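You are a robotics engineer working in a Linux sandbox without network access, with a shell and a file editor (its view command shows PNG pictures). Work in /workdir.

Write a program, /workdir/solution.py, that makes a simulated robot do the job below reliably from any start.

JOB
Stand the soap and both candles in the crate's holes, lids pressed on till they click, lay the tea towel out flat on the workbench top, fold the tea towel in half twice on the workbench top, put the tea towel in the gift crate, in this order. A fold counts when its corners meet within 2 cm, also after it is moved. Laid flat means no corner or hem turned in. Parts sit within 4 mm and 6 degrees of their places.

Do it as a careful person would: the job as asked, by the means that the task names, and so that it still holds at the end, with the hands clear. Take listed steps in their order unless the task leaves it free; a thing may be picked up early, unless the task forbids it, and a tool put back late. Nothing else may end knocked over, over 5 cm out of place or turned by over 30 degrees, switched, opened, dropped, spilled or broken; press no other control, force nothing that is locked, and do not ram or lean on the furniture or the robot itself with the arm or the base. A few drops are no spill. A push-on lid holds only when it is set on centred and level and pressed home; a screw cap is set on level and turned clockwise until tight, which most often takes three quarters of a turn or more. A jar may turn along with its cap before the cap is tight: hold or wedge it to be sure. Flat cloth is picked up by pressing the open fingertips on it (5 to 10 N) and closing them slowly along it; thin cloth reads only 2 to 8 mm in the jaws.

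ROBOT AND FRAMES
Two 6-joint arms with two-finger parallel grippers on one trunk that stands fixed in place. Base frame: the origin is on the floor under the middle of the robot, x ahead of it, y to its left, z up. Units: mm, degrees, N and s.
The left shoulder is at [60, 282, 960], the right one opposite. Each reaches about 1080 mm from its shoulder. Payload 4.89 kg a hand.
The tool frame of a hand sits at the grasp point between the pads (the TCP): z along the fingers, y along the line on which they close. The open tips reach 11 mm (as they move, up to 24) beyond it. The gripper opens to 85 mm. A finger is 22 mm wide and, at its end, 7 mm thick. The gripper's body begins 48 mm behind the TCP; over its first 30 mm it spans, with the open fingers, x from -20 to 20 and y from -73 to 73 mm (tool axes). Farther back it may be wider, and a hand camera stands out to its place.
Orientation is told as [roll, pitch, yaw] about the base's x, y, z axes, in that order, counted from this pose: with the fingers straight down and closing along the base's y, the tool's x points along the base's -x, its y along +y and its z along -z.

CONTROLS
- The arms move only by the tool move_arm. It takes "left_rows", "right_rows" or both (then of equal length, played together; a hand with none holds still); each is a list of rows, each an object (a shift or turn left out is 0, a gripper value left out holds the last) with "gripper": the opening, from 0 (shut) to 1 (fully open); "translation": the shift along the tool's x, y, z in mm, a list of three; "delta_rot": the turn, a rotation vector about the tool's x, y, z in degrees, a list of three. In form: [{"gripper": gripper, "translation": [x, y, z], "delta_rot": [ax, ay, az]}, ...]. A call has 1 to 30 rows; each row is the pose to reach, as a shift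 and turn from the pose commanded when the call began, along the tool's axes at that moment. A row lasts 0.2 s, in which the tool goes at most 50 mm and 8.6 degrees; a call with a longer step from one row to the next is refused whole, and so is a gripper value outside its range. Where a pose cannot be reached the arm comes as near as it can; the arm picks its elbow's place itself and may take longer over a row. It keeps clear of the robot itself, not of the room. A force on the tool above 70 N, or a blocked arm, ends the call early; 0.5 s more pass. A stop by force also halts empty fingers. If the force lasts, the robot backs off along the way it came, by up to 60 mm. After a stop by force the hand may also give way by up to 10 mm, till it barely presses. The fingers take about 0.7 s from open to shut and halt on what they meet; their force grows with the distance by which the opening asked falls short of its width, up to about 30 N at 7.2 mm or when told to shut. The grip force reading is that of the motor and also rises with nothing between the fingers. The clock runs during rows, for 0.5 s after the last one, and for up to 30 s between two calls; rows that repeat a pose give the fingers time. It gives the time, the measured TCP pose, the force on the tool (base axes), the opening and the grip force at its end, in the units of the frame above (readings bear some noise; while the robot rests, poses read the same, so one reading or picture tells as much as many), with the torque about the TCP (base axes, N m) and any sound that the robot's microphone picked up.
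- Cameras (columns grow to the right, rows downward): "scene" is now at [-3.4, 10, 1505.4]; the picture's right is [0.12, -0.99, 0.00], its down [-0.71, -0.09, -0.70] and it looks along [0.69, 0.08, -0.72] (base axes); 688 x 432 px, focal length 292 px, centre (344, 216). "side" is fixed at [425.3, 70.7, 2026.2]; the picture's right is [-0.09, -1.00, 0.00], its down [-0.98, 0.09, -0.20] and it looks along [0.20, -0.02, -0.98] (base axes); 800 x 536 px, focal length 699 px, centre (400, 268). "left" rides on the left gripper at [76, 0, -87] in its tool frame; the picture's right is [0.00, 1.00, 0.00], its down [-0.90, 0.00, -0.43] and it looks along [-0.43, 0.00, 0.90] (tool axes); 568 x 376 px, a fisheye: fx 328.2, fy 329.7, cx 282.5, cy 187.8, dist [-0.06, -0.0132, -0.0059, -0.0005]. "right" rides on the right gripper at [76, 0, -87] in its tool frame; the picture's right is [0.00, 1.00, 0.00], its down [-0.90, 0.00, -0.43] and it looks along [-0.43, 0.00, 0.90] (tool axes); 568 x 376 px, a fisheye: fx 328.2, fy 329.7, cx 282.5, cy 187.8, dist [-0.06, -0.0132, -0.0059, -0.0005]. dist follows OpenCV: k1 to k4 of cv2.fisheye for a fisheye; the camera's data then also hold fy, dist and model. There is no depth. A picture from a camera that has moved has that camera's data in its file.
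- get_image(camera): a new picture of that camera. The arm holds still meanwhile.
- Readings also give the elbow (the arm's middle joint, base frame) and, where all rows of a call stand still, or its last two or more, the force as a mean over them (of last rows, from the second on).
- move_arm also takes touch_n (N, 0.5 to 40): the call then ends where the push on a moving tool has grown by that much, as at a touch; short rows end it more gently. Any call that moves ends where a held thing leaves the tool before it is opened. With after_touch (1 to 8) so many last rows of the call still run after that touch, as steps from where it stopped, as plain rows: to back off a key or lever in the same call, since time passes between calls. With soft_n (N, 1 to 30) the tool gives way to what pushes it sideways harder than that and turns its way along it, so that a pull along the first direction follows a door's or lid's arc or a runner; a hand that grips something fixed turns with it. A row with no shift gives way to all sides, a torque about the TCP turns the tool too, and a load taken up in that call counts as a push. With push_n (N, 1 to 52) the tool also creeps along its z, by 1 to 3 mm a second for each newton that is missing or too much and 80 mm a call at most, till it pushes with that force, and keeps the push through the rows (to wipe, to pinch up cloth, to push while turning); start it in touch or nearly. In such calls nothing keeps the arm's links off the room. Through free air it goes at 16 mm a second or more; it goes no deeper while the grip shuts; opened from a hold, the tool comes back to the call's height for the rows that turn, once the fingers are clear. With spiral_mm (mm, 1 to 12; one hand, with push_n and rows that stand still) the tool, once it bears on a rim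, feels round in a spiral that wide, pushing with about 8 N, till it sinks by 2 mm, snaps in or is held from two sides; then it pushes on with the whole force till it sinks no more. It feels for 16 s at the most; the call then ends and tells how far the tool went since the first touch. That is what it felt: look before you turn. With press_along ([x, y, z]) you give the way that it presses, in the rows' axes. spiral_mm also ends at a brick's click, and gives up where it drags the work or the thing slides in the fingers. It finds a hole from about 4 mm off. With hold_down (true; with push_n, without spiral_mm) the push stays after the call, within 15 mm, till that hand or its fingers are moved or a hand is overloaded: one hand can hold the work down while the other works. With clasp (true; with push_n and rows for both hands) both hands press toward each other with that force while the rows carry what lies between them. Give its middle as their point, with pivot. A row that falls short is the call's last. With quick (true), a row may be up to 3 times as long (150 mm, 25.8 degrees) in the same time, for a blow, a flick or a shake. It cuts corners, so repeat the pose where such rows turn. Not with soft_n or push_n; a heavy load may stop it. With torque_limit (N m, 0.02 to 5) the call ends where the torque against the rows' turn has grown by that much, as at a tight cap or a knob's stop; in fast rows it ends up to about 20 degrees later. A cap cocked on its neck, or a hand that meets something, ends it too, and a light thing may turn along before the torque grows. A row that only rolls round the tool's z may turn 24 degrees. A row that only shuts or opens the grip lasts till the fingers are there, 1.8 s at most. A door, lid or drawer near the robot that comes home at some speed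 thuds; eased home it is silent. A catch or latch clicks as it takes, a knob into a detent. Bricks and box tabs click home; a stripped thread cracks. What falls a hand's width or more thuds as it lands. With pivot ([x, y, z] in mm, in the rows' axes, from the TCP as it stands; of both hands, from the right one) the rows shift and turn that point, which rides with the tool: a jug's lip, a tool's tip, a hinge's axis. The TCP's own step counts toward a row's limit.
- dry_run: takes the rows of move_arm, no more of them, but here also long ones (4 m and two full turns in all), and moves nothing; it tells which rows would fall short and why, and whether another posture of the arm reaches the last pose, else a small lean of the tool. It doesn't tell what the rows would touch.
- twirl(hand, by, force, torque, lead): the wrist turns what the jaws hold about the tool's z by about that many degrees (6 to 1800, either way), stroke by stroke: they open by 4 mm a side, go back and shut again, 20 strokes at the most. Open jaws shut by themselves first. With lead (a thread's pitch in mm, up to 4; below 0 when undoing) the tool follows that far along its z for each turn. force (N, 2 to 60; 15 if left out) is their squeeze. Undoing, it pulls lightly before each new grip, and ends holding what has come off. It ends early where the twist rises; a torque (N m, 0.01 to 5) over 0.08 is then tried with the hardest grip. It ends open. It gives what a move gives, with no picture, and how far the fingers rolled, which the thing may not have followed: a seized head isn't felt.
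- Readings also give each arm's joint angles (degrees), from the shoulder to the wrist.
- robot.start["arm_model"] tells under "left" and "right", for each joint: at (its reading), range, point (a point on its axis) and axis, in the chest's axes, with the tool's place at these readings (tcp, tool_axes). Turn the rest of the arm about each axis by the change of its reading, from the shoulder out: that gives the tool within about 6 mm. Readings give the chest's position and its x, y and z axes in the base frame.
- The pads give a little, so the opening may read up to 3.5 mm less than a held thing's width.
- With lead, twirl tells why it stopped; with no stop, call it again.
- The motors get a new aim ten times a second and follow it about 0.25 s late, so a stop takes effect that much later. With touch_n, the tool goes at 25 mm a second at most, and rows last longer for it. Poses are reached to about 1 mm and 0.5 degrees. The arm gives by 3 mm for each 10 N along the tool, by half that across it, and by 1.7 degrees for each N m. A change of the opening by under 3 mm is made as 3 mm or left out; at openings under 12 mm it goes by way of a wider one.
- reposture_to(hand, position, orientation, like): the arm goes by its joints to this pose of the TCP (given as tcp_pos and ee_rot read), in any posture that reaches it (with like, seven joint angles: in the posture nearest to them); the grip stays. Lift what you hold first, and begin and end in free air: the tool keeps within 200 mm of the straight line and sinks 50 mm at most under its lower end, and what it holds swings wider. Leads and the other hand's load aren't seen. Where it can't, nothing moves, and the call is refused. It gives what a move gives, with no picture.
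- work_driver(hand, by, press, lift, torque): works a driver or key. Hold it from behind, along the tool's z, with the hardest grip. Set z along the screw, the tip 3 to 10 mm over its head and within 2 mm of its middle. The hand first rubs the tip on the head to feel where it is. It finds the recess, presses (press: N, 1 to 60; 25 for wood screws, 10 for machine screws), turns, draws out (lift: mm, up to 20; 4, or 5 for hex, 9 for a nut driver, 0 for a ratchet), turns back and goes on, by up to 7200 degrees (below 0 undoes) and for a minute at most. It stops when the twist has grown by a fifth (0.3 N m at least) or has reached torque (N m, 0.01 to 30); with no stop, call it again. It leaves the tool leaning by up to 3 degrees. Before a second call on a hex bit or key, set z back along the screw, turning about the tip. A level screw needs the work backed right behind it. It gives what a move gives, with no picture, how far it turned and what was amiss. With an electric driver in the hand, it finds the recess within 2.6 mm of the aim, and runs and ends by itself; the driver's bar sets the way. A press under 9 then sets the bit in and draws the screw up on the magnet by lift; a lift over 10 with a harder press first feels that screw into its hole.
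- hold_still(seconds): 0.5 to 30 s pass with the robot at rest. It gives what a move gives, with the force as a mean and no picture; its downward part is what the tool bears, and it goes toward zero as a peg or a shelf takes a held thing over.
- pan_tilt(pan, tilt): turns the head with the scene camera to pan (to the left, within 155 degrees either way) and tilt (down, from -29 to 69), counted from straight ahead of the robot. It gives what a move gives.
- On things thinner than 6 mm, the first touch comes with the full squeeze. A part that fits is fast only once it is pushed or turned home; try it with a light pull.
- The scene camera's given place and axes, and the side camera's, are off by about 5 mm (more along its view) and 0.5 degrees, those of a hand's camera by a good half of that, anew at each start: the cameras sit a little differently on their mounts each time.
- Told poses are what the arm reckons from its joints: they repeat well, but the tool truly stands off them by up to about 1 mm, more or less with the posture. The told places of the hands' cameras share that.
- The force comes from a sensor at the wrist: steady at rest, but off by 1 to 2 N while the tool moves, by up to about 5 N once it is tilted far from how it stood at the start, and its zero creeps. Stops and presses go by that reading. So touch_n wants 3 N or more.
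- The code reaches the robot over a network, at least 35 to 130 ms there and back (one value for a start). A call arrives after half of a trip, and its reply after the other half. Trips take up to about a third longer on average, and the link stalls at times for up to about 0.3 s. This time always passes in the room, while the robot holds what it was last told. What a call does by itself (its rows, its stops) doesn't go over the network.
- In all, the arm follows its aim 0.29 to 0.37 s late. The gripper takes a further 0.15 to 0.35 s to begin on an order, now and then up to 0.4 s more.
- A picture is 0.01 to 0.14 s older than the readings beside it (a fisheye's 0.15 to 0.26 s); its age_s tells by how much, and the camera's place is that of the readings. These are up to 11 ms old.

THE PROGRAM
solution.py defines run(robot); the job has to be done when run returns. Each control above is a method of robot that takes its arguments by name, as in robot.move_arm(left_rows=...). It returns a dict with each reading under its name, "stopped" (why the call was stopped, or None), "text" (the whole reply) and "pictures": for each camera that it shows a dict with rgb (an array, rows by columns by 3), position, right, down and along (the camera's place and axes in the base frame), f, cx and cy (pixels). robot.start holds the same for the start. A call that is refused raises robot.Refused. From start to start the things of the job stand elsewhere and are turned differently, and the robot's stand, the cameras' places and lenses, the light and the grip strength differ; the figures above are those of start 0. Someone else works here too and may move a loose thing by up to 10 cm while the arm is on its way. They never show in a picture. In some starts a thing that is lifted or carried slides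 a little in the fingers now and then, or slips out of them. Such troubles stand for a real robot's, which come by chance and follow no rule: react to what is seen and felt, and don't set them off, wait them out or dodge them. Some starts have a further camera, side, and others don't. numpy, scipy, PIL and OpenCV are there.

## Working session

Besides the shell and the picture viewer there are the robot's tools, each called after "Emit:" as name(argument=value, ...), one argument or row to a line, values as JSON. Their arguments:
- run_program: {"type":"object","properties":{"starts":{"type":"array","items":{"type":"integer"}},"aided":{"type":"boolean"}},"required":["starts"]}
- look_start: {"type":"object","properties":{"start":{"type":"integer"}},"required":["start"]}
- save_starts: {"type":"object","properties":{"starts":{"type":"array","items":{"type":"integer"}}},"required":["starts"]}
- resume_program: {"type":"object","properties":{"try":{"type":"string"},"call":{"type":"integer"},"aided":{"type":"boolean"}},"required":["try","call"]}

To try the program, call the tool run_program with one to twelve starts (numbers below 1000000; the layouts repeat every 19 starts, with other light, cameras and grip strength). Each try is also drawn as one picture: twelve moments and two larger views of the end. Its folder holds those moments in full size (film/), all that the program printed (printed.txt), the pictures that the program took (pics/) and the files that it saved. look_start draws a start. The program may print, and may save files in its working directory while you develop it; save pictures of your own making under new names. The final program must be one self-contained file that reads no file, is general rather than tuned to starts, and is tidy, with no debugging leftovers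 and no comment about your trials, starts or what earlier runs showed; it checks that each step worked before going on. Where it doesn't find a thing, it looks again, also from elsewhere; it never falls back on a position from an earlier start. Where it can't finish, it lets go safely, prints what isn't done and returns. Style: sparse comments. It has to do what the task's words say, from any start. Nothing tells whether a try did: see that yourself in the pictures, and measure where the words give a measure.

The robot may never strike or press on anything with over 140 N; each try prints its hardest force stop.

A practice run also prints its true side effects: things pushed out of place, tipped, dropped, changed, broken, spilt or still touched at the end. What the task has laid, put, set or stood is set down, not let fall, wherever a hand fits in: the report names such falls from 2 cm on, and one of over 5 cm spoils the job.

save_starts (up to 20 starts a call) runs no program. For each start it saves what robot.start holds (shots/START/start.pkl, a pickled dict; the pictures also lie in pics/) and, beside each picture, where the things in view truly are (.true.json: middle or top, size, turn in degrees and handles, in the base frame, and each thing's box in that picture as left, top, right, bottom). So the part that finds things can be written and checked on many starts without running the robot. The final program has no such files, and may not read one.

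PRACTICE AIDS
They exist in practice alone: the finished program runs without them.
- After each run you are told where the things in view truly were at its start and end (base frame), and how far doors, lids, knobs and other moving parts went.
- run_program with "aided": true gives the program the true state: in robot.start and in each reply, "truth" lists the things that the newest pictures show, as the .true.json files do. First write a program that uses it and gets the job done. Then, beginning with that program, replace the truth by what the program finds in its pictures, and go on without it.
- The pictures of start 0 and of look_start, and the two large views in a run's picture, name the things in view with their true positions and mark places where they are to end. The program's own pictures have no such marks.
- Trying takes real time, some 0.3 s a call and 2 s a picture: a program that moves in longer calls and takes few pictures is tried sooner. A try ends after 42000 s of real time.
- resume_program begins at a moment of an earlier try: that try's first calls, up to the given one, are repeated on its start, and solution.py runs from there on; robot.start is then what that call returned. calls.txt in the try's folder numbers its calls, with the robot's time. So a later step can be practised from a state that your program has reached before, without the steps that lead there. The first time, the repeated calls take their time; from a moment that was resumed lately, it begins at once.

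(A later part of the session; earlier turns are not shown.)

```bash
cd /workdir; wc -l src/*.py dev/*.py dev/*.sh; cat dev/full.sh; cat src/a_geom.py src/b_motion.py
```

```text
    84 src/a_geom.py
   310 src/b_motion.py
   165 src/c_camera.py
   263 src/d_sight.py
   379 src/e_parts.py
   215 src/f_cloth.py
   362 src/g_towel.py
   182 src/h_fold.py
    54 src/z_main.py
    50 dev/base0.py
    35 dev/cam.py
     8 dev/cl.py
    18 dev/cr1.py
    16 dev/cr2.py
     9 dev/crop.py
    22 dev/crops.py
    10 dev/dry.py
    78 dev/exp_common.py
     9 dev/f0.py
    21 dev/f1.py
    50 dev/f2.py
    41 dev/fake.py
    17 dev/flap.py
    14 dev/k1.py
    36 dev/kin.py
    43 dev/lib.py
    13 dev/mont.py
     9 dev/raw.py
    31 dev/room.py
    27 dev/segcmp.py
     9 dev/show.py
    18 dev/t1.py
    25 dev/t2.py
    28 dev/t3.py
    18 dev/t4.py
    10 dev/t5.py
    12 dev/truth.py
    15 dev/tv.py
    19 dev/w1.py
    19 dev/zoom.py
     4 dev/full.sh
     1 dev/lg.sh
     3 dev/mk.sh
     1 dev/par.sh
  2753 total
#!/bin/bash
# full build with logging: full.sh [extra.py]
cd /workdir; cat $(ls src/[a-z]_*.py) dev/exp_common.py > solution.py
echo 'Arms=XArms; run=guarded(run)' >> solution.py; [ -n "$1" ] && cat $1 >> solution.py; python3 -m py_compile solution.py; date
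import copy
import dataclasses
import itertools
import math

import cv2
import numpy as np
from scipy import ndimage, optimize
from scipy.spatial.transform import Rotation

HANDS = ("left", "right")
SIDE = {"left": 1.0, "right": -1.0}
OTHER = {"left": "right", "right": "left"}
UP = np.array([0.0, 0.0, 1.0])
FINGERS_DOWN = np.diag([-1.0, 1.0, -1.0])
FULL_GAP = 85.0
GRIP = 20.0
BENCH_TOP = 740.0
CAMERA_AT = np.array([76.0, 0.0, -87.0])
CAMERA_AXIS = np.array([-0.4307, 0.0, 0.9025])


class Trouble(Exception):
    """A step did not work."""


def unit(v):
    v = np.asarray(v, float)
    return v / max(np.linalg.norm(v), 1e-9)


def dist(a, b):
    return float(np.linalg.norm(np.asarray(a, float) - np.asarray(b, float)))


def heading(deg):
    return np.array([math.cos(math.radians(deg)), math.sin(math.radians(deg))])


def bearing(v):
    return math.degrees(math.atan2(v[1], v[0]))


def wrap(deg, period=360.0):
    return (deg + period / 2) % period - period / 2


def normal(v):
    return np.array([-v[1], v[0]])


def at(xy, z):
    return np.array([xy[0], xy[1], z], float)


def turned(axis, deg):
    return Rotation.from_rotvec(unit(axis) * math.radians(deg)).as_matrix()


def tool(yaw=0.0, pitch=0.0, roll=0.0):
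    """Fingers down; pitch swings them toward heading(yaw), roll to the left of it."""
    return Rotation.from_euler("ZYX", [yaw, -pitch, roll], degrees=True).as_matrix() @ FINGERS_DOWN


def stood_up(r):
    """The nearest turn of the hand with the fingers straight down."""
    axis = np.cross(r[:, 2], -UP)
    return turned(axis, math.degrees(math.atan2(np.linalg.norm(axis), -r[2, 2]))) @ r


def angle_between(r0, r1):
    return math.degrees(math.acos(np.clip((np.trace(r0.T @ r1) - 1) / 2, -1, 1)))


def tip_reach(gap):
    """How far the fingertips stand beyond the TCP at an opening."""
    return 24.0 - 57.0 * (1 - math.sqrt(1 - (max(gap / 2 - 5.5, 0) / 57.0) ** 2))


def tips_on(point, r, gap):
    """The TCP at which the lowest edge of the fingertips lies on a point."""
    return np.asarray(point, float) - tip_reach(gap) * r[:, 2] + 11 * r[:, 0] * np.clip(r[2, 0] / 0.15, -1, 1)


# ---------------------------------------------------------------- arms

def arm_posture(hand, p, r):
    """For one or many poses: spheres that cover the arm, elbow up; the wrist's roll; whether it gets there."""
    s = SIDE[hand]
    x, y, z = np.moveaxis(r, -1, 0)
    wrist = p - 242.0 * z
    base = np.array([60.0, 420.0 * s, 960.0]) + 0 * wrist
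    d = wrist - base
    rho = np.hypot(d[..., :1], d[..., 1:2])
    phi = np.arctan2(d[..., 1:2], d[..., :1]) + s * np.arcsin(134.5 / np.maximum(rho, 135))
    ahead = np.concatenate([np.cos(phi), np.sin(phi), 0 * phi], -1)
    out = s * np.cross(UP, ahead)
    link = s * np.cross(z, out)
    size = np.linalg.norm(link, axis=-1, keepdims=True)
    link = link / np.maximum(size, 1e-6)
    knuckle = wrist - 100.0 * link
    run, rise = ((knuckle - base) * ahead).sum(-1, keepdims=True), (knuckle - base)[..., 2:]
    c = (run ** 2 + rise ** 2 - 425.0 ** 2 - 392.2 ** 2) / (2 * 425.0 * 392.2)
    lift = np.arctan2(rise, run) + np.arctan2(392.2 * np.sqrt(np.maximum(1 - c ** 2, 0)), 425.0 + 392.2 * c)
    elbow = base + 425.0 * (np.cos(lift) * ahead + np.sin(lift) * UP)
    spin = np.degrees(np.arctan2((np.cross(x, link) * z).sum(-1), -(link * x).sum(-1)))
    links = [(base - 138 * out, elbow - 138 * out, 62, 9), (elbow - 158 * out, elbow - 7 * out, 65, 4),
             (elbow - 7 * out, knuckle + 127 * out, 45, 14), (knuckle + 148 * out, knuckle, 53, 6),
             (knuckle - 15 * link, wrist, 48, 5), (wrist - 15 * z, p - 130 * z, 46, 5),
             (p - 92 * z - 40 * y, p - 92 * z + 40 * y, 32, 5), (p - 62 * z - 52 * y, p - 62 * z + 52 * y, 21, 8),
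             (p - 108 * z + 40 * x, p - 100 * z + 84 * x, 25, 4)]
    centres = np.concatenate([np.linspace(a, b, n, axis=-2) for a, b, _, n in links], -2)
    radii = np.concatenate([np.full(n, float(radius)) for _, _, radius, n in links])
    reached = ((rho > 170) & (size > 0.25) & (c > -0.9) & (c < 0.95))[..., 0] & (abs(spin) < 168)
    return centres, radii, spin, reached


def apart(centres, radii, others):
    """Least distance between two arms, from the middle of the forearms on."""
    centres, radii, others = centres[..., 19:, :], radii[19:], others[19:]
    squares = ((centres ** 2).sum(-1)[..., None] + (others ** 2).sum(-1) - 2 * centres @ others.T).clip(0)
    return (np.sqrt(squares) - radii[:, None] - radii).min((-1, -2)) - 15


class Bench:
    """The workbench and the furniture around it, as boxes along the base's axes."""

    DEPTH, WIDTH = 459.0, 1180.0

    def __init__(self, front, right, top):
        self.front, self.right, self.top = front, right, top
        self.back, self.left = front + self.DEPTH, right + self.WIDTH
        self.ledge = front + 368
        f, r, l, z = front, right, self.left, top
        self.boxes = np.array([
            [f - 8, r - 10, z - 40, f + 600, l + 10, z],
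            [f - 54, r - 900, 0, f + 600, r - 25, 2200],
            [f - 85, r - 900, 0, f, r - 150, 2200],
            [f - 50, l + 12, 0, f + 600, l + 130, 2400],
            [f + 368, r + 125, z, f + 600, l - 125, z + 115],
            [f + 390, r, z, f + 600, l, z + 230],
            [f + 420, r, z, f + 600, l, 2400],
            [f + 288, r + 80, z + 505, f + 600, l - 80, z + 900]])
        self.loose = []

    def gap(self, centres, radii):
        squares = np.inf
        for box in self.boxes:
            outside = np.maximum(np.maximum(box[:3] - centres, centres - box[3:]), 0)
            squares = np.minimum(squares, np.einsum("...i,...i", outside, outside))
        gaps = np.sqrt(squares)
        low = centres[..., 2] < self.top + 180
        for solid in self.loose if low.any() else ():
            gaps[low] = np.minimum(gaps[low], solid.gap(centres[low]))
        return (gaps - radii).min(-1)


class Arms:
    """Moves the hands to poses in the base frame and keeps the arms off the furniture."""

    def __init__(self, robot):
        self.robot = robot
        self.state = robot.start
        self.bench = None
        self.mounts = {}
        self.clicks = 0

    def call(self, name, **arguments):
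        try:
            self.state = getattr(self.robot, name)(**arguments)
        except self.robot.Refused as refusal:
            raise Trouble(f"{name} was refused: {refusal}") from refusal
        self.clicks += any(sound in str(self.state.get("heard")) for sound in ("snap", "click"))
        return self.state

    def pos(self, hand):
        return np.array(self.state[hand + "_tcp_pos"], float)

    def rot(self, hand):
        return Rotation.from_euler("xyz", self.state[hand + "_ee_rot"], degrees=True).as_matrix() @ FINGERS_DOWN

    def pose(self, hand):
        return self.pos(hand), self.rot(hand)

    def gap(self, hand):
        return float(self.state[hand + "_finger_gap"])

    def force(self, hand):
        return np.array(self.state[hand + "_wrist_force"], float)

    def room(self, hand, p, r, other=None):
        """For one or many poses: the arm's distance from the furniture, and from the other arm at its pose."""
        centres, radii, _, reached = arm_posture(hand, p, r)
        least = self.bench.gap(centres, radii)
        if other is not None:
            least = np.minimum(least, apart(centres, radii, arm_posture(OTHER[hand], *other[:2])[0]))
        return np.where(reached, least, -1000.0)

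    def clearance(self, poses):
        return min(float(self.room(hand, np.asarray(p, float), r, poses.get(OTHER[hand], self.pose(OTHER[hand]))))
                   for hand, (p, r, *_) in poses.items())

    def plan(self, waypoints, step=45.0, swing=8.0, start=None):
        """Rows of poses through waypoints, each a dict of hand: (position, rotation[, gap])."""
        hands = {hand for w in waypoints for hand in w}
        now = {hand: (start[hand][:2] if start and hand in start else self.pose(hand)) for hand in hands}
        rows = []
        for w in waypoints:
            legs = {}
            for hand in hands:
                p0, r0 = now[hand]
                p1, r1, *gap = w.get(hand, now[hand])
                legs[hand] = (p0, np.asarray(p1, float), r0, *self.swing_and_spin(hand, p0, r0, p1, r1), gap)
                now[hand] = (np.asarray(p1, float), r1)
            n = max(max(dist(p0, p1) / step, math.hypot(np.linalg.norm(lean), spin) / swing)
                    for p0, p1, _, lean, spin, _ in legs.values())
            n = max(1, math.ceil(n))
            for f in np.arange(1, n + 1) / n:
                rows.append({hand: (p0 + f * (p1 - p0),
                                    Rotation.from_rotvec(f * lean, degrees=True).as_matrix() @ r0
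                                    @ turned(UP, f * spin), *gap)
                             for hand, (p0, p1, r0, lean, spin, gap) in legs.items()})
        return rows

    @staticmethod
    def swing_and_spin(hand, p0, r0, p1, r1):
        """Splits a turn into a lean of the fingers and a roll that stays in the wrist's range."""
        axis = np.cross(r0[:, 2], r1[:, 2])
        lean = unit(axis) * math.degrees(math.atan2(np.linalg.norm(axis), r0[:, 2] @ r1[:, 2]))
        rest = (Rotation.from_rotvec(lean, degrees=True).as_matrix() @ r0).T @ r1
        spin = math.degrees(math.atan2(rest[1, 0], rest[0, 0]))
        needed = arm_posture(hand, np.asarray(p1, float), r1)[2] - arm_posture(hand, p0, r0)[2]
        return lean, spin + 360 * round((needed - spin) / 360)

    def bend(self, rows, free_end=False):
        """Leans and turns the hands about their fingertips, as little as keeps the arms clear; None if nothing does."""
        start = {hand: self.pose(hand) for hand in rows[0]}
        rows = [dict(row) for row in (start, *rows) for _ in range(2)]
        for hand in sorted(start, reverse=True):
            others = [self.pose(OTHER[hand]) if len(start) == 1 else row["right"] if hand == "left" else None
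                      for row in rows]
            least = min(11.0, self.clearance({hand: start[hand]}) - 1)
            if not free_end:
                least = min(least, max(self.room(hand, *rows[-1][hand][:2], others[-1]) - 1, 0.0))
            for beam in (100, 900):
                path = self.lean_along(hand, [row[hand] for row in rows], others, least, beam, free_end)
                if path:
                    break
            else:
                return None
            for row, pose in zip(rows, path):
                row[hand] = (*pose, *row[hand][2:])
        return [row for last, row in zip([start, *rows], rows)
                if any(dist(last[hand][0], row[hand][0]) + angle_between(last[hand][1], row[hand][1]) > 0.1
                       for hand in row)] or rows[-1:]

    def lean_along(self, hand, poses, others, least, beam, free_end):
        """The cheapest walk over a lattice of leans and turns, a step at the most from pose to pose."""
        shape, spacing = (15, 15, 7), np.array([8.0, 8.0, 15.0])
        cells = np.indices(shape).reshape(3, -1).T - np.array(shape) // 2
        turns = (Rotation.from_rotvec(cells * spacing * [1, 1, 0], degrees=True)
                 * Rotation.from_rotvec(cells * spacing * [0, 0, 1], degrees=True)).as_matrix()
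        effort = np.linalg.norm(cells * spacing, axis=1)
        change = 14.0 * abs(np.indices((3, 3, 3)) - 1).sum(0)

        def leaned(pose, k):
            r = turns[k] @ pose[1]
            return pose[0] + GRIP * (pose[1][:, 2] - r[..., 2]), r

        totals = [np.where(effort == 0, 0.0, 1e9)]
        for pose, other in zip(poses, others):
            cost = effort + ndimage.grey_erosion(totals[-1].reshape(shape), structure=-change, mode="nearest").ravel()
            tried = np.argsort(cost)[:min(beam, (cost < 1e9).sum())]
            room = self.room(hand, *leaned(pose, tried), other)
            if not (room >= least).any():
                return None
            totals.append(np.full(len(cells), 1e9))
            totals[-1][tried] = np.where(room >= least, cost[tried] + 3 * (25 - room.clip(0, 25)), 1e9)
        k = np.argmin(totals[-1] if free_end else effort)
        if totals[-1][k] >= 1e9:
            return None
        path = []
        for pose, total in zip(poses[::-1], totals[-2::-1]):
            path.append(leaned(pose, k))
            steps = abs(cells - cells[k])
            k = np.argmin(np.where(steps.max(1) <= 1, total + 14.0 * steps.sum(1), np.inf))
        return path[::-1]

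    def play(self, rows, **options):
        """Plays rows of poses; returns why they were stopped, if they were."""
        for first in range(0, len(rows), 30):
            arguments = {}
            for hand in rows[0]:
                p0, r0 = self.pose(hand)
                arguments[hand + "_rows"] = []
                for row in rows[first:first + 30]:
                    p, r, *gap = row[hand]
                    entry = {"translation": (r0.T @ (p - p0)).tolist(),
                             "delta_rot": Rotation.from_matrix(r0.T @ r).as_rotvec(degrees=True).tolist()}
                    if gap:
                        entry["gripper"] = min(1.0, gap[0] / FULL_GAP)
                    arguments[hand + "_rows"].append(entry)
            stopped = self.call("move_arm", **arguments, **options)["stopped"]
            if stopped:
                return stopped
            last = rows[first:first + 30][-1]
            if "push_n" not in options and any(dist(self.pos(hand), pose[0]) > 15 for hand, pose in last.items()):
                LOG("SHORT", [(self.pos(hand) - pose[0]).round().tolist() for hand, pose in last.items()], self.state["text"][-300:].replace("\n", " "))
                return "the arm fell short"
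        return None

    def is_clear(self, rows, margin):
        ends = [self.clearance(poses) for poses in ({hand: self.pose(hand) for hand in rows[0]}, rows[-1])]
        least = min(margin, ends[0] - 1, max(ends[1] - 1, 0.0))
        return all(self.clearance(row) >= least for row in rows)

    def move(self, *waypoints, step=45.0, swing=8.0, settle=0, **options):
        rows = self.plan(waypoints, step, swing)
        if not self.is_clear(rows, 2.0):
            raise Trouble("the way is not clear")
        return self.play(rows + rows[-1:] * settle, **options)

    def route(self, goal, step=45.0):
        """Rows through free air to the poses, if need be by way of the open space over the bench's front."""
        bench = self.bench
        detours = [[]]
        for back, height, upright in ((130, 200, False), (130, 260, True), (20, 300, True), (-90, 330, True)):
            legs = []
            for poses in ({hand: self.pose(hand) for hand in goal}, goal):
                legs.append({hand: ([min(p[0], bench.front + back), max(p[1], bench.right + 130) if upright else p[1],
                                     max(p[2], bench.top + height)], stood_up(r) if upright else r)
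                             for hand, (p, r, *_) in poses.items()})
            detours += [legs[:1], legs[1:], legs]
        for margin in (16.0, 9.0):
            for detour in detours:
                rows = self.plan([*detour, goal], step)
                if self.is_clear(rows, margin):
                    return rows
        for detour in detours[0], detours[3]:
            rows = self.bend(self.plan([*detour, goal], step)) if self.clearance(goal) > 0 else None
            if rows is not None:
                return self.plan(rows, step)
        return None

    def travel(self, goal, step=45.0, settle=0):
        rows = self.route(goal, step)
        if rows is None:
            raise Trouble("no clear way was found")
        stopped = self.play(rows + rows[-1:] * settle)
        if stopped:
            raise Trouble(stopped)

    def lower(self, hand, by, touch, step=4.0, **options):
        """Straight down, till the hand meets something; tells whether it did."""
        p, r = self.pose(hand)
        return self.play(self.plan([{hand: (p - by * UP, r)}], step), touch_n=touch, **options) is not None

    def press(self, hand, force, rows=6, **options):
        self.call("move_arm", **{hand + "_rows": [{}] * rows}, push_n=force,
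                  press_along=(self.rot(hand).T @ -UP).tolist(), **options)

    def rise(self, hand, by, step=30.0):
        """Up, and toward the robot where the ledge is in the way."""
        p, r = self.pose(hand)
        for back in (0.0, 0.3, 0.7):
            rows = self.plan([{hand: (p + [-back * by, 0, by], r)}], step)
            if self.is_clear(rows, 2.0) and self.clearance(rows[-1]) > 0:
                return self.play(rows)
        return self.play(self.plan([{hand: (p - by * r[:, 2], r)}], step))

    def fingers(self, gaps, **options):
        """Plays finger openings, a list for each hand, with the hands where they are."""
        return self.call("move_arm", **{hand + "_rows": [{"gripper": min(1.0, float(g) / FULL_GAP)} for g in gs]
                                        for hand, gs in gaps.items()}, **options)["stopped"]

    def shot(self, camera):
        data = self.robot.get_image(camera=camera)["pictures"][camera]
        return Shot(data, {hand: self.pose(hand) for hand in HANDS}, {hand: self.gap(hand) for hand in HANDS},
                    camera if camera in HANDS else None, self.mounts.get(camera))

    def look(self, hand, target, away, yaw=0.0, spread=45, gap=FULL_GAP):
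        """A picture of a point from that far away, from as straight above it as the room allows."""
        sight = turned([0, 1, 0], 13 if gap < 40 else 0) @ CAMERA_AXIS
        turns = [(tool(yaw + dy, pitch, roll), abs(dy)) for dy in range(-spread, spread + 1, 15)
                 for pitch in (-22, -11, -2, 8, 18, 28) for roll in (0, -12, 12, -24, 24, -36, 36)]
        turns.sort(key=lambda turn: math.degrees(math.acos(-(turn[0] @ sight)[2])) + 0.3 * turn[1])
        for r, _ in turns:
            p = np.asarray(target, float) - r @ (CAMERA_AT + away * sight)
            if self.clearance({hand: (p, r)}) > 16 and self.route({hand: (p, r)}) is not None:
                self.travel({hand: (p, r, gap)}, settle=3 if abs(gap - self.gap(hand)) < 5 else 5)
                return self.shot(hand)
        return None
```

```bash
cd /workdir; cat src/c_camera.py src/f_cloth.py
```

```text
# ---------------------------------------------------------------- pictures

class Shot:
    """A picture with its camera, and what of the robot stands in its way."""

    def __init__(self, data, poses=None, gaps=None, hand=None, mount=None):
        self.rgb = np.ascontiguousarray(data["rgb"][..., :3])
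        self.origin = np.array(data["position"], float)
        self.axes = np.column_stack([unit(data[k]) for k in ("right", "down", "along")])
        self.focal = np.array([data["f"], data.get("fy", data["f"])], float)
        self.centre = np.array([data["cx"], data["cy"]], float)
        self.lens = np.array(data["dist"], float) if data.get("model") == "fisheye" else None
        self.poses, self.gaps, self.hand = poses or {}, gaps or {}, hand
        self.told = self.origin, self.axes
        self._clear = self._layers = None
        if mount is not None:
            self.remount(mount)

    def remount(self, mount):
        """Corrects the camera's place by a shift (mm) and a turn (degrees) in its own axes."""
        origin, axes = self.told
        self.origin = origin + axes @ mount[:3]
        self.axes = axes @ Rotation.from_rotvec(mount[3:], degrees=True).as_matrix()

    def bent(self, angle):
        a2 = angle ** 2
        return 1 + a2 * (self.lens[0] + a2 * (self.lens[1] + a2 * (self.lens[2] + a2 * self.lens[3])))

    def pixels(self, points):
        d = (np.asarray(points, float) - self.origin) @ self.axes
        if self.lens is None:
            scale = 1 / np.maximum(d[..., 2], 1e-3)
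        else:
            off = np.hypot(d[..., 0], d[..., 1]) + 1e-9
            angle = np.arctan2(off, d[..., 2])
            held = np.minimum(angle, 1.25)
            scale = (held * self.bent(held) + angle - held) / off
        return self.centre + self.focal * d[..., :2] * scale[..., None]

    def rays(self, pixels):
        q = (np.asarray(pixels, float) - self.centre) / self.focal
        if self.lens is None:
            d = np.concatenate([q, np.ones_like(q[..., :1])], -1)
        else:
            off = np.linalg.norm(q, axis=-1, keepdims=True) + 1e-9
            angle = off
            for _ in range(8):
                angle = np.minimum(off / self.bent(angle), 1.3)
            d = np.concatenate([q / off * np.sin(angle), np.cos(angle)], -1)
        return d / np.linalg.norm(d, axis=-1, keepdims=True) @ self.axes.T

    def on_level(self, pixels, z):
        d = self.rays(pixels)
        return self.origin + d * ((z - self.origin[2]) / np.minimum(d[..., 2:], -1e-6))

    def layers(self):
        """Brightness, and how far each pixel leans from the wood's colour to that of each kind of part."""
        if self._layers is None:
            r, g, b = np.moveaxis(np.log(cv2.GaussianBlur(self.rgb.astype(np.float32), (0, 0), 0.7) + 8), -1, 0)
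            wood = self.clear() & (g > np.median(g)) & (g - b > np.percentile(g - b, 50))
            red, yellow = (v - np.median(v[wood]) for v in (r - g, g - b))
            off_wood = red - yellow * np.where(yellow > 0, 0.85, 0.55)
            lit = g > np.median(g[wood]) - 2.0
            self._layers = {"light": (r + g) / 2,
                            "candle": np.clip(-off_wood / 0.17, 0, 1) * (lit & (yellow < 0.3)),
                            "soap": np.clip(-yellow / 0.5, 0, 1) * lit,
                            "lid": np.clip(off_wood / 0.12, 0, 1) * (lit & ~grown(yellow < -0.33, 3))}
        return self._layers

    def hide(self, points):
        outline = cv2.convexHull(np.clip(self.pixels(points), -4000, 4000).astype(np.int32))
        self._clear = self.clear() & (cv2.fillConvexPoly(np.zeros(self.rgb.shape[:2], np.uint8), outline, 1) == 0)

    def clear(self):
        """Mask of the pixels that the robot does not hide."""
        if self._clear is not None:
            return self._clear
        h, w = self.rgb.shape[:2]
        hidden = np.zeros((h, w), np.uint8)
        for hand, (p, r) in self.poses.items():
            if hand == self.hand:
                continue
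            balls = np.column_stack(arm_posture(hand, p, r)[:2])
            reach = self.gaps[hand] / 2 + 5
            tips = [[*(p + s * reach * r[:, 1] + t * r[:, 2]), 14] for s in (-1, 1) for t in (-35, -20, -5, 10)]
            for *c, radius in np.vstack([balls, tips]):
                away = c - self.origin
                if away @ self.axes[:, 2] < 0.2 * np.linalg.norm(away):
                    continue
                u = unit(np.cross(away, [0.6, 0.0, 0.8]))
                t = np.linspace(0, 2 * np.pi, 16)[:, None]
                ring = c + 1.12 * radius * (np.cos(t) * u + np.sin(t) * np.cross(unit(away), u))
                cv2.fillConvexPoly(hidden, np.clip(self.pixels(ring), -4000, 4000).astype(np.int32), 1)
        if self.hand:
            p, r = self.poses[self.hand]
            gap = self.gaps[self.hand]
            grid = np.dstack(np.meshgrid(np.arange(w), np.arange(h)))
            d, o = self.rays(grid) @ r, (self.origin - p) @ r
            for x in (13.0, 0.0, -13.0):
                t = (x - o[0]) / np.minimum(d[..., 0], -1e-6)
                y, back = abs(o[1] + t * d[..., 1]), tip_reach(gap) + 4 - (o[2] + t * d[..., 2])
                outer = gap / 2 + 12 + np.clip(back - 28, 0, 22) * 0.9
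                hidden[(back > 0) & (y < outer) & ((y > gap / 2 - 3.5) | (back > 62))] = 1
            hidden[d @ r.T @ self.axes[:, 2] < 0.52] = 1
        self._clear = hidden == 0
        return self._clear


class TopView:
    """A picture redrawn from straight above on the level z; rows run along x, columns along y."""

    def __init__(self, shot, low, high, z, step=1.0):
        self.shot, self.low, self.z, self.step = shot, np.array(low, float), z, step
        self.x, self.y = np.meshgrid(np.arange(low[0], high[0], step), np.arange(low[1], high[1], step),
                                     indexing="ij")
        uv = shot.pixels(np.dstack([self.x, self.y, np.full_like(self.x, z)])).astype(np.float32)
        self.rgb = cv2.remap(shot.rgb, uv, None, cv2.INTER_CUBIC).astype(np.float32)
        self.seen = cv2.remap(shot.clear().astype(np.uint8) * 255, uv, None, cv2.INTER_LINEAR) > 250

    def place(self, cells):
        return self.low + self.step * np.asarray(cells, float)

    def sample(self, layer, xy):
        cells = (np.asarray(xy, float) - self.low) / self.step
        return ndimage.map_coordinates(np.asarray(layer, np.float32), np.moveaxis(cells, -1, 0), order=1)

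    def logs(self, blur):
        return np.log(cv2.GaussianBlur(self.rgb, (0, 0), blur / self.step).clip(0) + 6)


def disc(radius):
    return cv2.getStructuringElement(cv2.MORPH_ELLIPSE, (2 * radius + 1, 2 * radius + 1))


def opened(mask, radius):
    return cv2.morphologyEx(mask.astype(np.uint8), cv2.MORPH_OPEN, disc(radius)) > 0


def closed(mask, radius):
    return cv2.morphologyEx(mask.astype(np.uint8), cv2.MORPH_CLOSE, disc(radius)) > 0


def grown(mask, radius):
    return cv2.dilate(mask.astype(np.uint8), disc(radius)) > 0


def local_mean(values, where, sigma):
    """Mean of the values at the nearest places that count."""
    size = values.shape[::-1]
    small = [cv2.resize(a.astype(np.float32), None, fx=0.25, fy=0.25, interpolation=cv2.INTER_AREA)
             for a in (values * where, where)]
    total, weight = (cv2.GaussianBlur(a, (0, 0), sigma / 4) + 0.01 * cv2.GaussianBlur(a, (0, 0), sigma)
                     + 1e-5 * a.mean() for a in small)
    return cv2.resize(total / np.maximum(weight, 1e-12), size)


def fit_line(points):
    middle = points.mean(0)
    return middle, np.linalg.svd(points - middle, full_matrices=False)[2][0]


def crossing(p, d, q, e):
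    return p + d * (normal(e) @ (q - p)) / (normal(e) @ d)


# ---------------------------------------------------------------- seeing the towel

TOWEL_LONG, TOWEL_SHORT = 478.0, 326.0
STRIPES = (17.5, 31.5)


class Corner:
    """A point of the outline; at a true corner, hem and edge lead along the short and the long side."""

    def __init__(self, tip, inward, hem=None, edge=None, runs=(0.0, 0.0)):
        self.tip, self.inward, self.hem, self.edge = tip, inward, hem, edge
        self.hem_run, self.edge_run = runs
        self.true = hem is not None

    def pinches(self):
        """The ways to pinch it, the better one first: the spot, where the cloth leads from it, and the opening."""
        across = [(self.tip + 38 * self.inward, self.inward, 55.0)]
        return [(self.tip + 18 * self.edge + 31 * self.hem, self.edge, 42.0)] + across if self.true else across


class Cloth:
    """The towel as one picture shows it on the bench."""

    def __init__(self, shot, bench, z=None, in_crate=False):
        z = bench.top + 1 if z is None else z
        view = self.view = TopView(shot, (bench.front - 30, bench.right - 20), (bench.back, bench.left - 180), z)
        o = shot.origin
        past_ledge = view.x + np.minimum(o[0] - view.x, 0) * 85 / (o[2] - z)
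        past_ledge = np.maximum(past_ledge, view.x + (o[0] - view.x) * 115 / (o[2] - z))
        self.seen = (view.seen & (view.x > bench.front + 5) & (view.y > bench.right + 4)
                     & (past_ledge < bench.ledge - 3) & (view.x < bench.back - 35))
        logs = view.logs(0.9)
        r, g, b = np.moveaxis(logs, -1, 0)
        self.light = logs.mean(2)
        self.mask = self.segment(g - b, r - g)
        self.found = self.mask is not None
        self.outline, self.corners = np.zeros((0, 2)), []
        if not self.found:
            return
        self.red = (r - g) - np.median((r - g)[self.mask])
        self.area = float((self.mask & self.seen).sum())
        self.points = view.place(np.argwhere(self.mask)[::7])
        self.middle = self.points.mean(0)
        contour = max(cv2.findContours(self.mask.astype(np.uint8), cv2.RETR_EXTERNAL, cv2.CHAIN_APPROX_NONE)[0],
                      key=len)[:, 0, ::-1]
        self.trace(view.place(contour))
        self.corners = self.find_corners()

    def segment(self, yellow, red):
        """The towel, print and all, is less yellow than the wood, and sharply so."""
        if self.seen.sum() < 4000:
            return None
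        lit = opened(self.seen & (self.light > np.median(self.light[self.seen]) - 0.9), 1)
        smooth = cv2.medianBlur(yellow, 5)
        white = np.percentile(smooth[lit], 1e5 / lit.sum())
        woody = lit & (smooth > white + 0.25)
        if woody.sum() < 1000:
            return None
        scale = (smooth - white) / (np.median(smooth[woody]) - white)
        seeds = 1 * opened(lit & (scale < 0.2), 2) + 2 * opened(lit & (scale > 0.8), 1)
        relief = np.where(lit, 60 + 120 * scale.clip(-0.3, 1.3), 255).astype(np.uint8)
        mask = lit & (cv2.watershed(np.dstack([relief] * 3), np.where(lit, seeds, 3).astype(np.int32)) == 1)
        for _ in range(2):
            core, wood = opened(mask, 3), lit & ~grown(opened(mask, 2), 4)
            if not core.any() or not wood.any():
                return None
            level = 0.5 * (local_mean(yellow, core, 20) + local_mean(yellow, wood, 14))
            mask = lit & (yellow < level)
        printed = self.seen & (red > np.median(red[core]) + 0.3) & (yellow < level)
        mask = opened(closed(mask | printed, 2), 1)
        labels, count = ndimage.label(mask | closed(opened(mask, 3), 24) & ~self.seen)
        if not count:
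            return None
        index = np.arange(1, count + 1)
        worth = ndimage.sum(core, labels, index) + 20 * ndimage.sum(printed, labels, index)
        mask = ndimage.binary_fill_holes(labels == index[np.argmax(worth)])
        border = grown(~mask, 1) & mask & ~grown(~lit, 5)
        step = cv2.morphologyEx(smooth, cv2.MORPH_GRADIENT, disc(5))
        self.step = np.median(step[border]) if border.any() else 0
        return mask if mask.sum() > 1500 and border.sum() > 60 and np.median(step[border]) > 0.17 else None

    def trace(self, contour):
        """Keeps the outline with a point every millimetre, and which of it is really seen."""
        smooth = ndimage.gaussian_filter1d(contour, 1.0, axis=0, mode="wrap")
        loop = np.vstack([smooth, smooth[:1]])
        run = np.concatenate([[0], np.cumsum(np.linalg.norm(np.diff(loop, axis=0), axis=1))])
        self.outline = np.column_stack([np.interp(np.arange(0, run[-1], 1.0), run, loop[:, k]) for k in (0, 1)])
        self.real = self.view.sample(grown(~self.seen, 2), self.outline) < 0.5

    def covers(self, xy):
        return self.view.sample(self.mask, xy) > 0.5

    def along(self, i, first, last):
        return (i + np.arange(first, last, 1 if last > first else -1)) % len(self.outline)

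    def straight_run(self, i, way):
        """How far the outline goes on from its point i without a kink or bend."""
        path = self.outline[self.along(i, way * 6, way * min(640, len(self.outline) // 2))]
        if len(path) < 40:
            return 0.0
        steps = path[24:] - path[:-24]
        course = np.unwrap(np.arctan2(steps[:, 1], steps[:, 0]))
        kink = np.concatenate([np.zeros(min(16, len(course))), abs(course[16:] - course[:-16])])
        bad = (abs(course - np.median(course[:40])) > 0.5) | (kink > 0.33)
        return dist(self.outline[i], path[(np.argmax(bad) if bad.any() else len(course) - 1) + 16])

    def stripe_score(self, tip, hem, edge):
        across = normal(hem) * np.sign(normal(hem) @ edge)
        offsets = np.arange(0, 46.0)
        skew = edge / max(edge @ across, 0.5)
        grid = tip + offsets[:, None, None] * skew + np.arange(5, 26.0, 2)[None, :, None] * hem
        profile = self.view.sample(np.where(self.mask, self.red, 0), grid).mean(1)
        best = 0.0
        for shift in np.arange(-4, 4.1, 1.0):
            for scale in (0.85, 1.0, 1.12):
                first, second, between, rim = np.interp(
                    shift + scale * np.array([*STRIPES, np.mean(STRIPES), 8.0]), offsets, profile)
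                best = max(best, min(first, second) - max(between, rim))
        return best

    def find_corners(self):
        p = self.outline
        if len(p) < 150:
            return []
        a, b = np.roll(p, 20, 0) - p, np.roll(p, -20, 0) - p
        angle = np.degrees(abs(np.arctan2(a[:, 0] * b[:, 1] - a[:, 1] * b[:, 0], (a * b).sum(1))))
        angle[~self.covers(p + 0.3 * (a + b))] = 180
        corners = []
        for i in np.flatnonzero((angle < 125) & (angle == ndimage.minimum_filter1d(angle, 41, mode="wrap"))):
            if not self.real[self.along(i, -26, 26)].all():
                continue
            sides = []
            for way in (1, -1):
                run = self.straight_run(i, way)
                middle, d = fit_line(p[self.along(i, way * 6, way * int(np.clip(run - 15, 28, 60)))])
                sides.append((middle, d * np.sign(d @ (middle - p[i])), run))
            (m1, d1, run1), (m2, d2, run2) = sides
            corner = Corner(p[i], unit(d1 + d2))
            if abs(d1 @ d2) < 0.45 and dist(crossing(m1, d1, m2, d2), p[i]) < 8:
                tip = crossing(m1, d1, m2, d2)
                one, two = self.stripe_score(tip, d1, d2), self.stripe_score(tip, d2, d1)
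                if max(one, two) > 0.08:
                    corner = (Corner(tip, unit(d1 + d2), d1, d2, (run1, run2)) if one > two
                              else Corner(tip, unit(d1 + d2), d2, d1, (run2, run1)))
            corners.append(corner)
        return corners

    def end_toward(self, way):
        """The corner, or else the point of the outline, that lies farthest in a direction."""
        tip = self.outline[np.argmax(np.where(self.real, self.outline @ way, -1e9))]
        return next((c for c in self.corners if c.true and dist(c.tip, tip) < 15), self.rim_at(tip))

    def rim_at(self, tip):
        return Corner(tip, unit(self.points[np.linalg.norm(self.points - tip, axis=1) < 55].mean(0) - tip))

    def matches(self, earlier):
        """Whether what is seen of the outline lies where it lay in an earlier picture."""
        seen = self.outline[self.real][::5]
        off = np.linalg.norm(seen[:, None] - earlier.outline[::2], axis=2).min(1)
        return len(seen) > 10 and np.median(off) < 6


class Frame:
    """The four straight sides that fit a cloth's outline; corners run front right, back right, back left, front left."""

    def __init__(self, cloth):
        self.cloth = cloth
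        seen = cloth.outline[cloth.real if cloth.real.sum() > 100 else slice(None)]
        corners = cv2.boxPoints(cv2.minAreaRect(cloth.outline.astype(np.float32))).astype(float)
        corners = np.array(sorted(corners, key=lambda c: bearing(c - corners.mean(0))))
        for reach in (22, 9, 4):
            lines = []
            for a, b in zip(corners, np.roll(corners, -1, 0)):
                way = unit(b - a)
                near = seen[(abs((seen - a) @ normal(way)) < reach) & (abs((seen - (a + b) / 2) @ way) < dist(a, b) / 2 - 12)]
                lines.append(fit_line(near) if len(near) > 0.3 * dist(a, b) + 2 else (a, way))
            corners = np.array([crossing(*lines[k - 1], *lines[k]) for k in range(4)])
        self.corners = corners
        self.sides = np.linalg.norm(np.roll(corners, -1, 0) - corners, axis=1)
        self.skew = abs(dist(corners[0], corners[2]) - dist(corners[1], corners[3]))
        polygon = corners.astype(np.float32)
        self.stray = max(abs(cv2.pointPolygonTest(polygon, (float(x), float(y)), True)) for x, y in seen[::2])
        self.blunt = max(np.linalg.norm(seen - corner, axis=1).min() for corner in corners)

    def middle(self, side):
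        """The middle of the right, back, left or front side."""
        return (self.corners[side] + self.corners[(side + 1) % 4]) / 2

    def measures(self, deep, wide, under, over):
        error = self.sides - [deep, wide, deep, wide]
        LOG("frame", self.corners[0] - [self.cloth.view.low[0] + 30, self.cloth.view.low[1] + 20], self.sides, "skew", self.skew, "stray", self.stray, "blunt", self.blunt)
        return -under < error.min() and error.max() < over


def hanging_end(shot, bench, grip):
    """The lowest point of the towel that hangs from a grip, seen against the wardrobe and the bench."""
    x, z = np.meshgrid(grip[0] + np.arange(-140, 140, 2.0), np.arange(bench.top + 6, grip[2] - 150, 2.0))
    points = np.dstack([x, np.full_like(x, grip[1]), z])
    uv = shot.pixels(points).astype(np.float32)
    ray = points - shot.origin
    reach = np.minimum((bench.right - 25 - grip[1]) / ray[..., 1], (bench.top - z) / np.minimum(ray[..., 2], -1e-6))
    behind = x + reach * ray[..., 0]
    seen = ((cv2.remap(shot.clear().astype(np.uint8), uv, None, cv2.INTER_NEAREST) > 0)
            & (behind > bench.front) & (behind < bench.ledge))
    _, g, b = np.moveaxis(np.log(cv2.blur(cv2.remap(shot.rgb, uv, None, cv2.INTER_LINEAR), (3, 3)) + 6.0), -1, 0)
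    if seen.sum() < 3000:
        return None
    white, wood = np.percentile((g - b)[seen], [1.5, 70])
    labels, count = ndimage.label(opened(seen & (g - b < white + 0.45 * (wood - white)), 1))
    if not count or wood - white < 0.12:
        return None
    towel = points[labels == 1 + np.argmax(np.bincount(labels.ravel())[1:])]
    return towel[np.argmin(towel[:, 2])]
```

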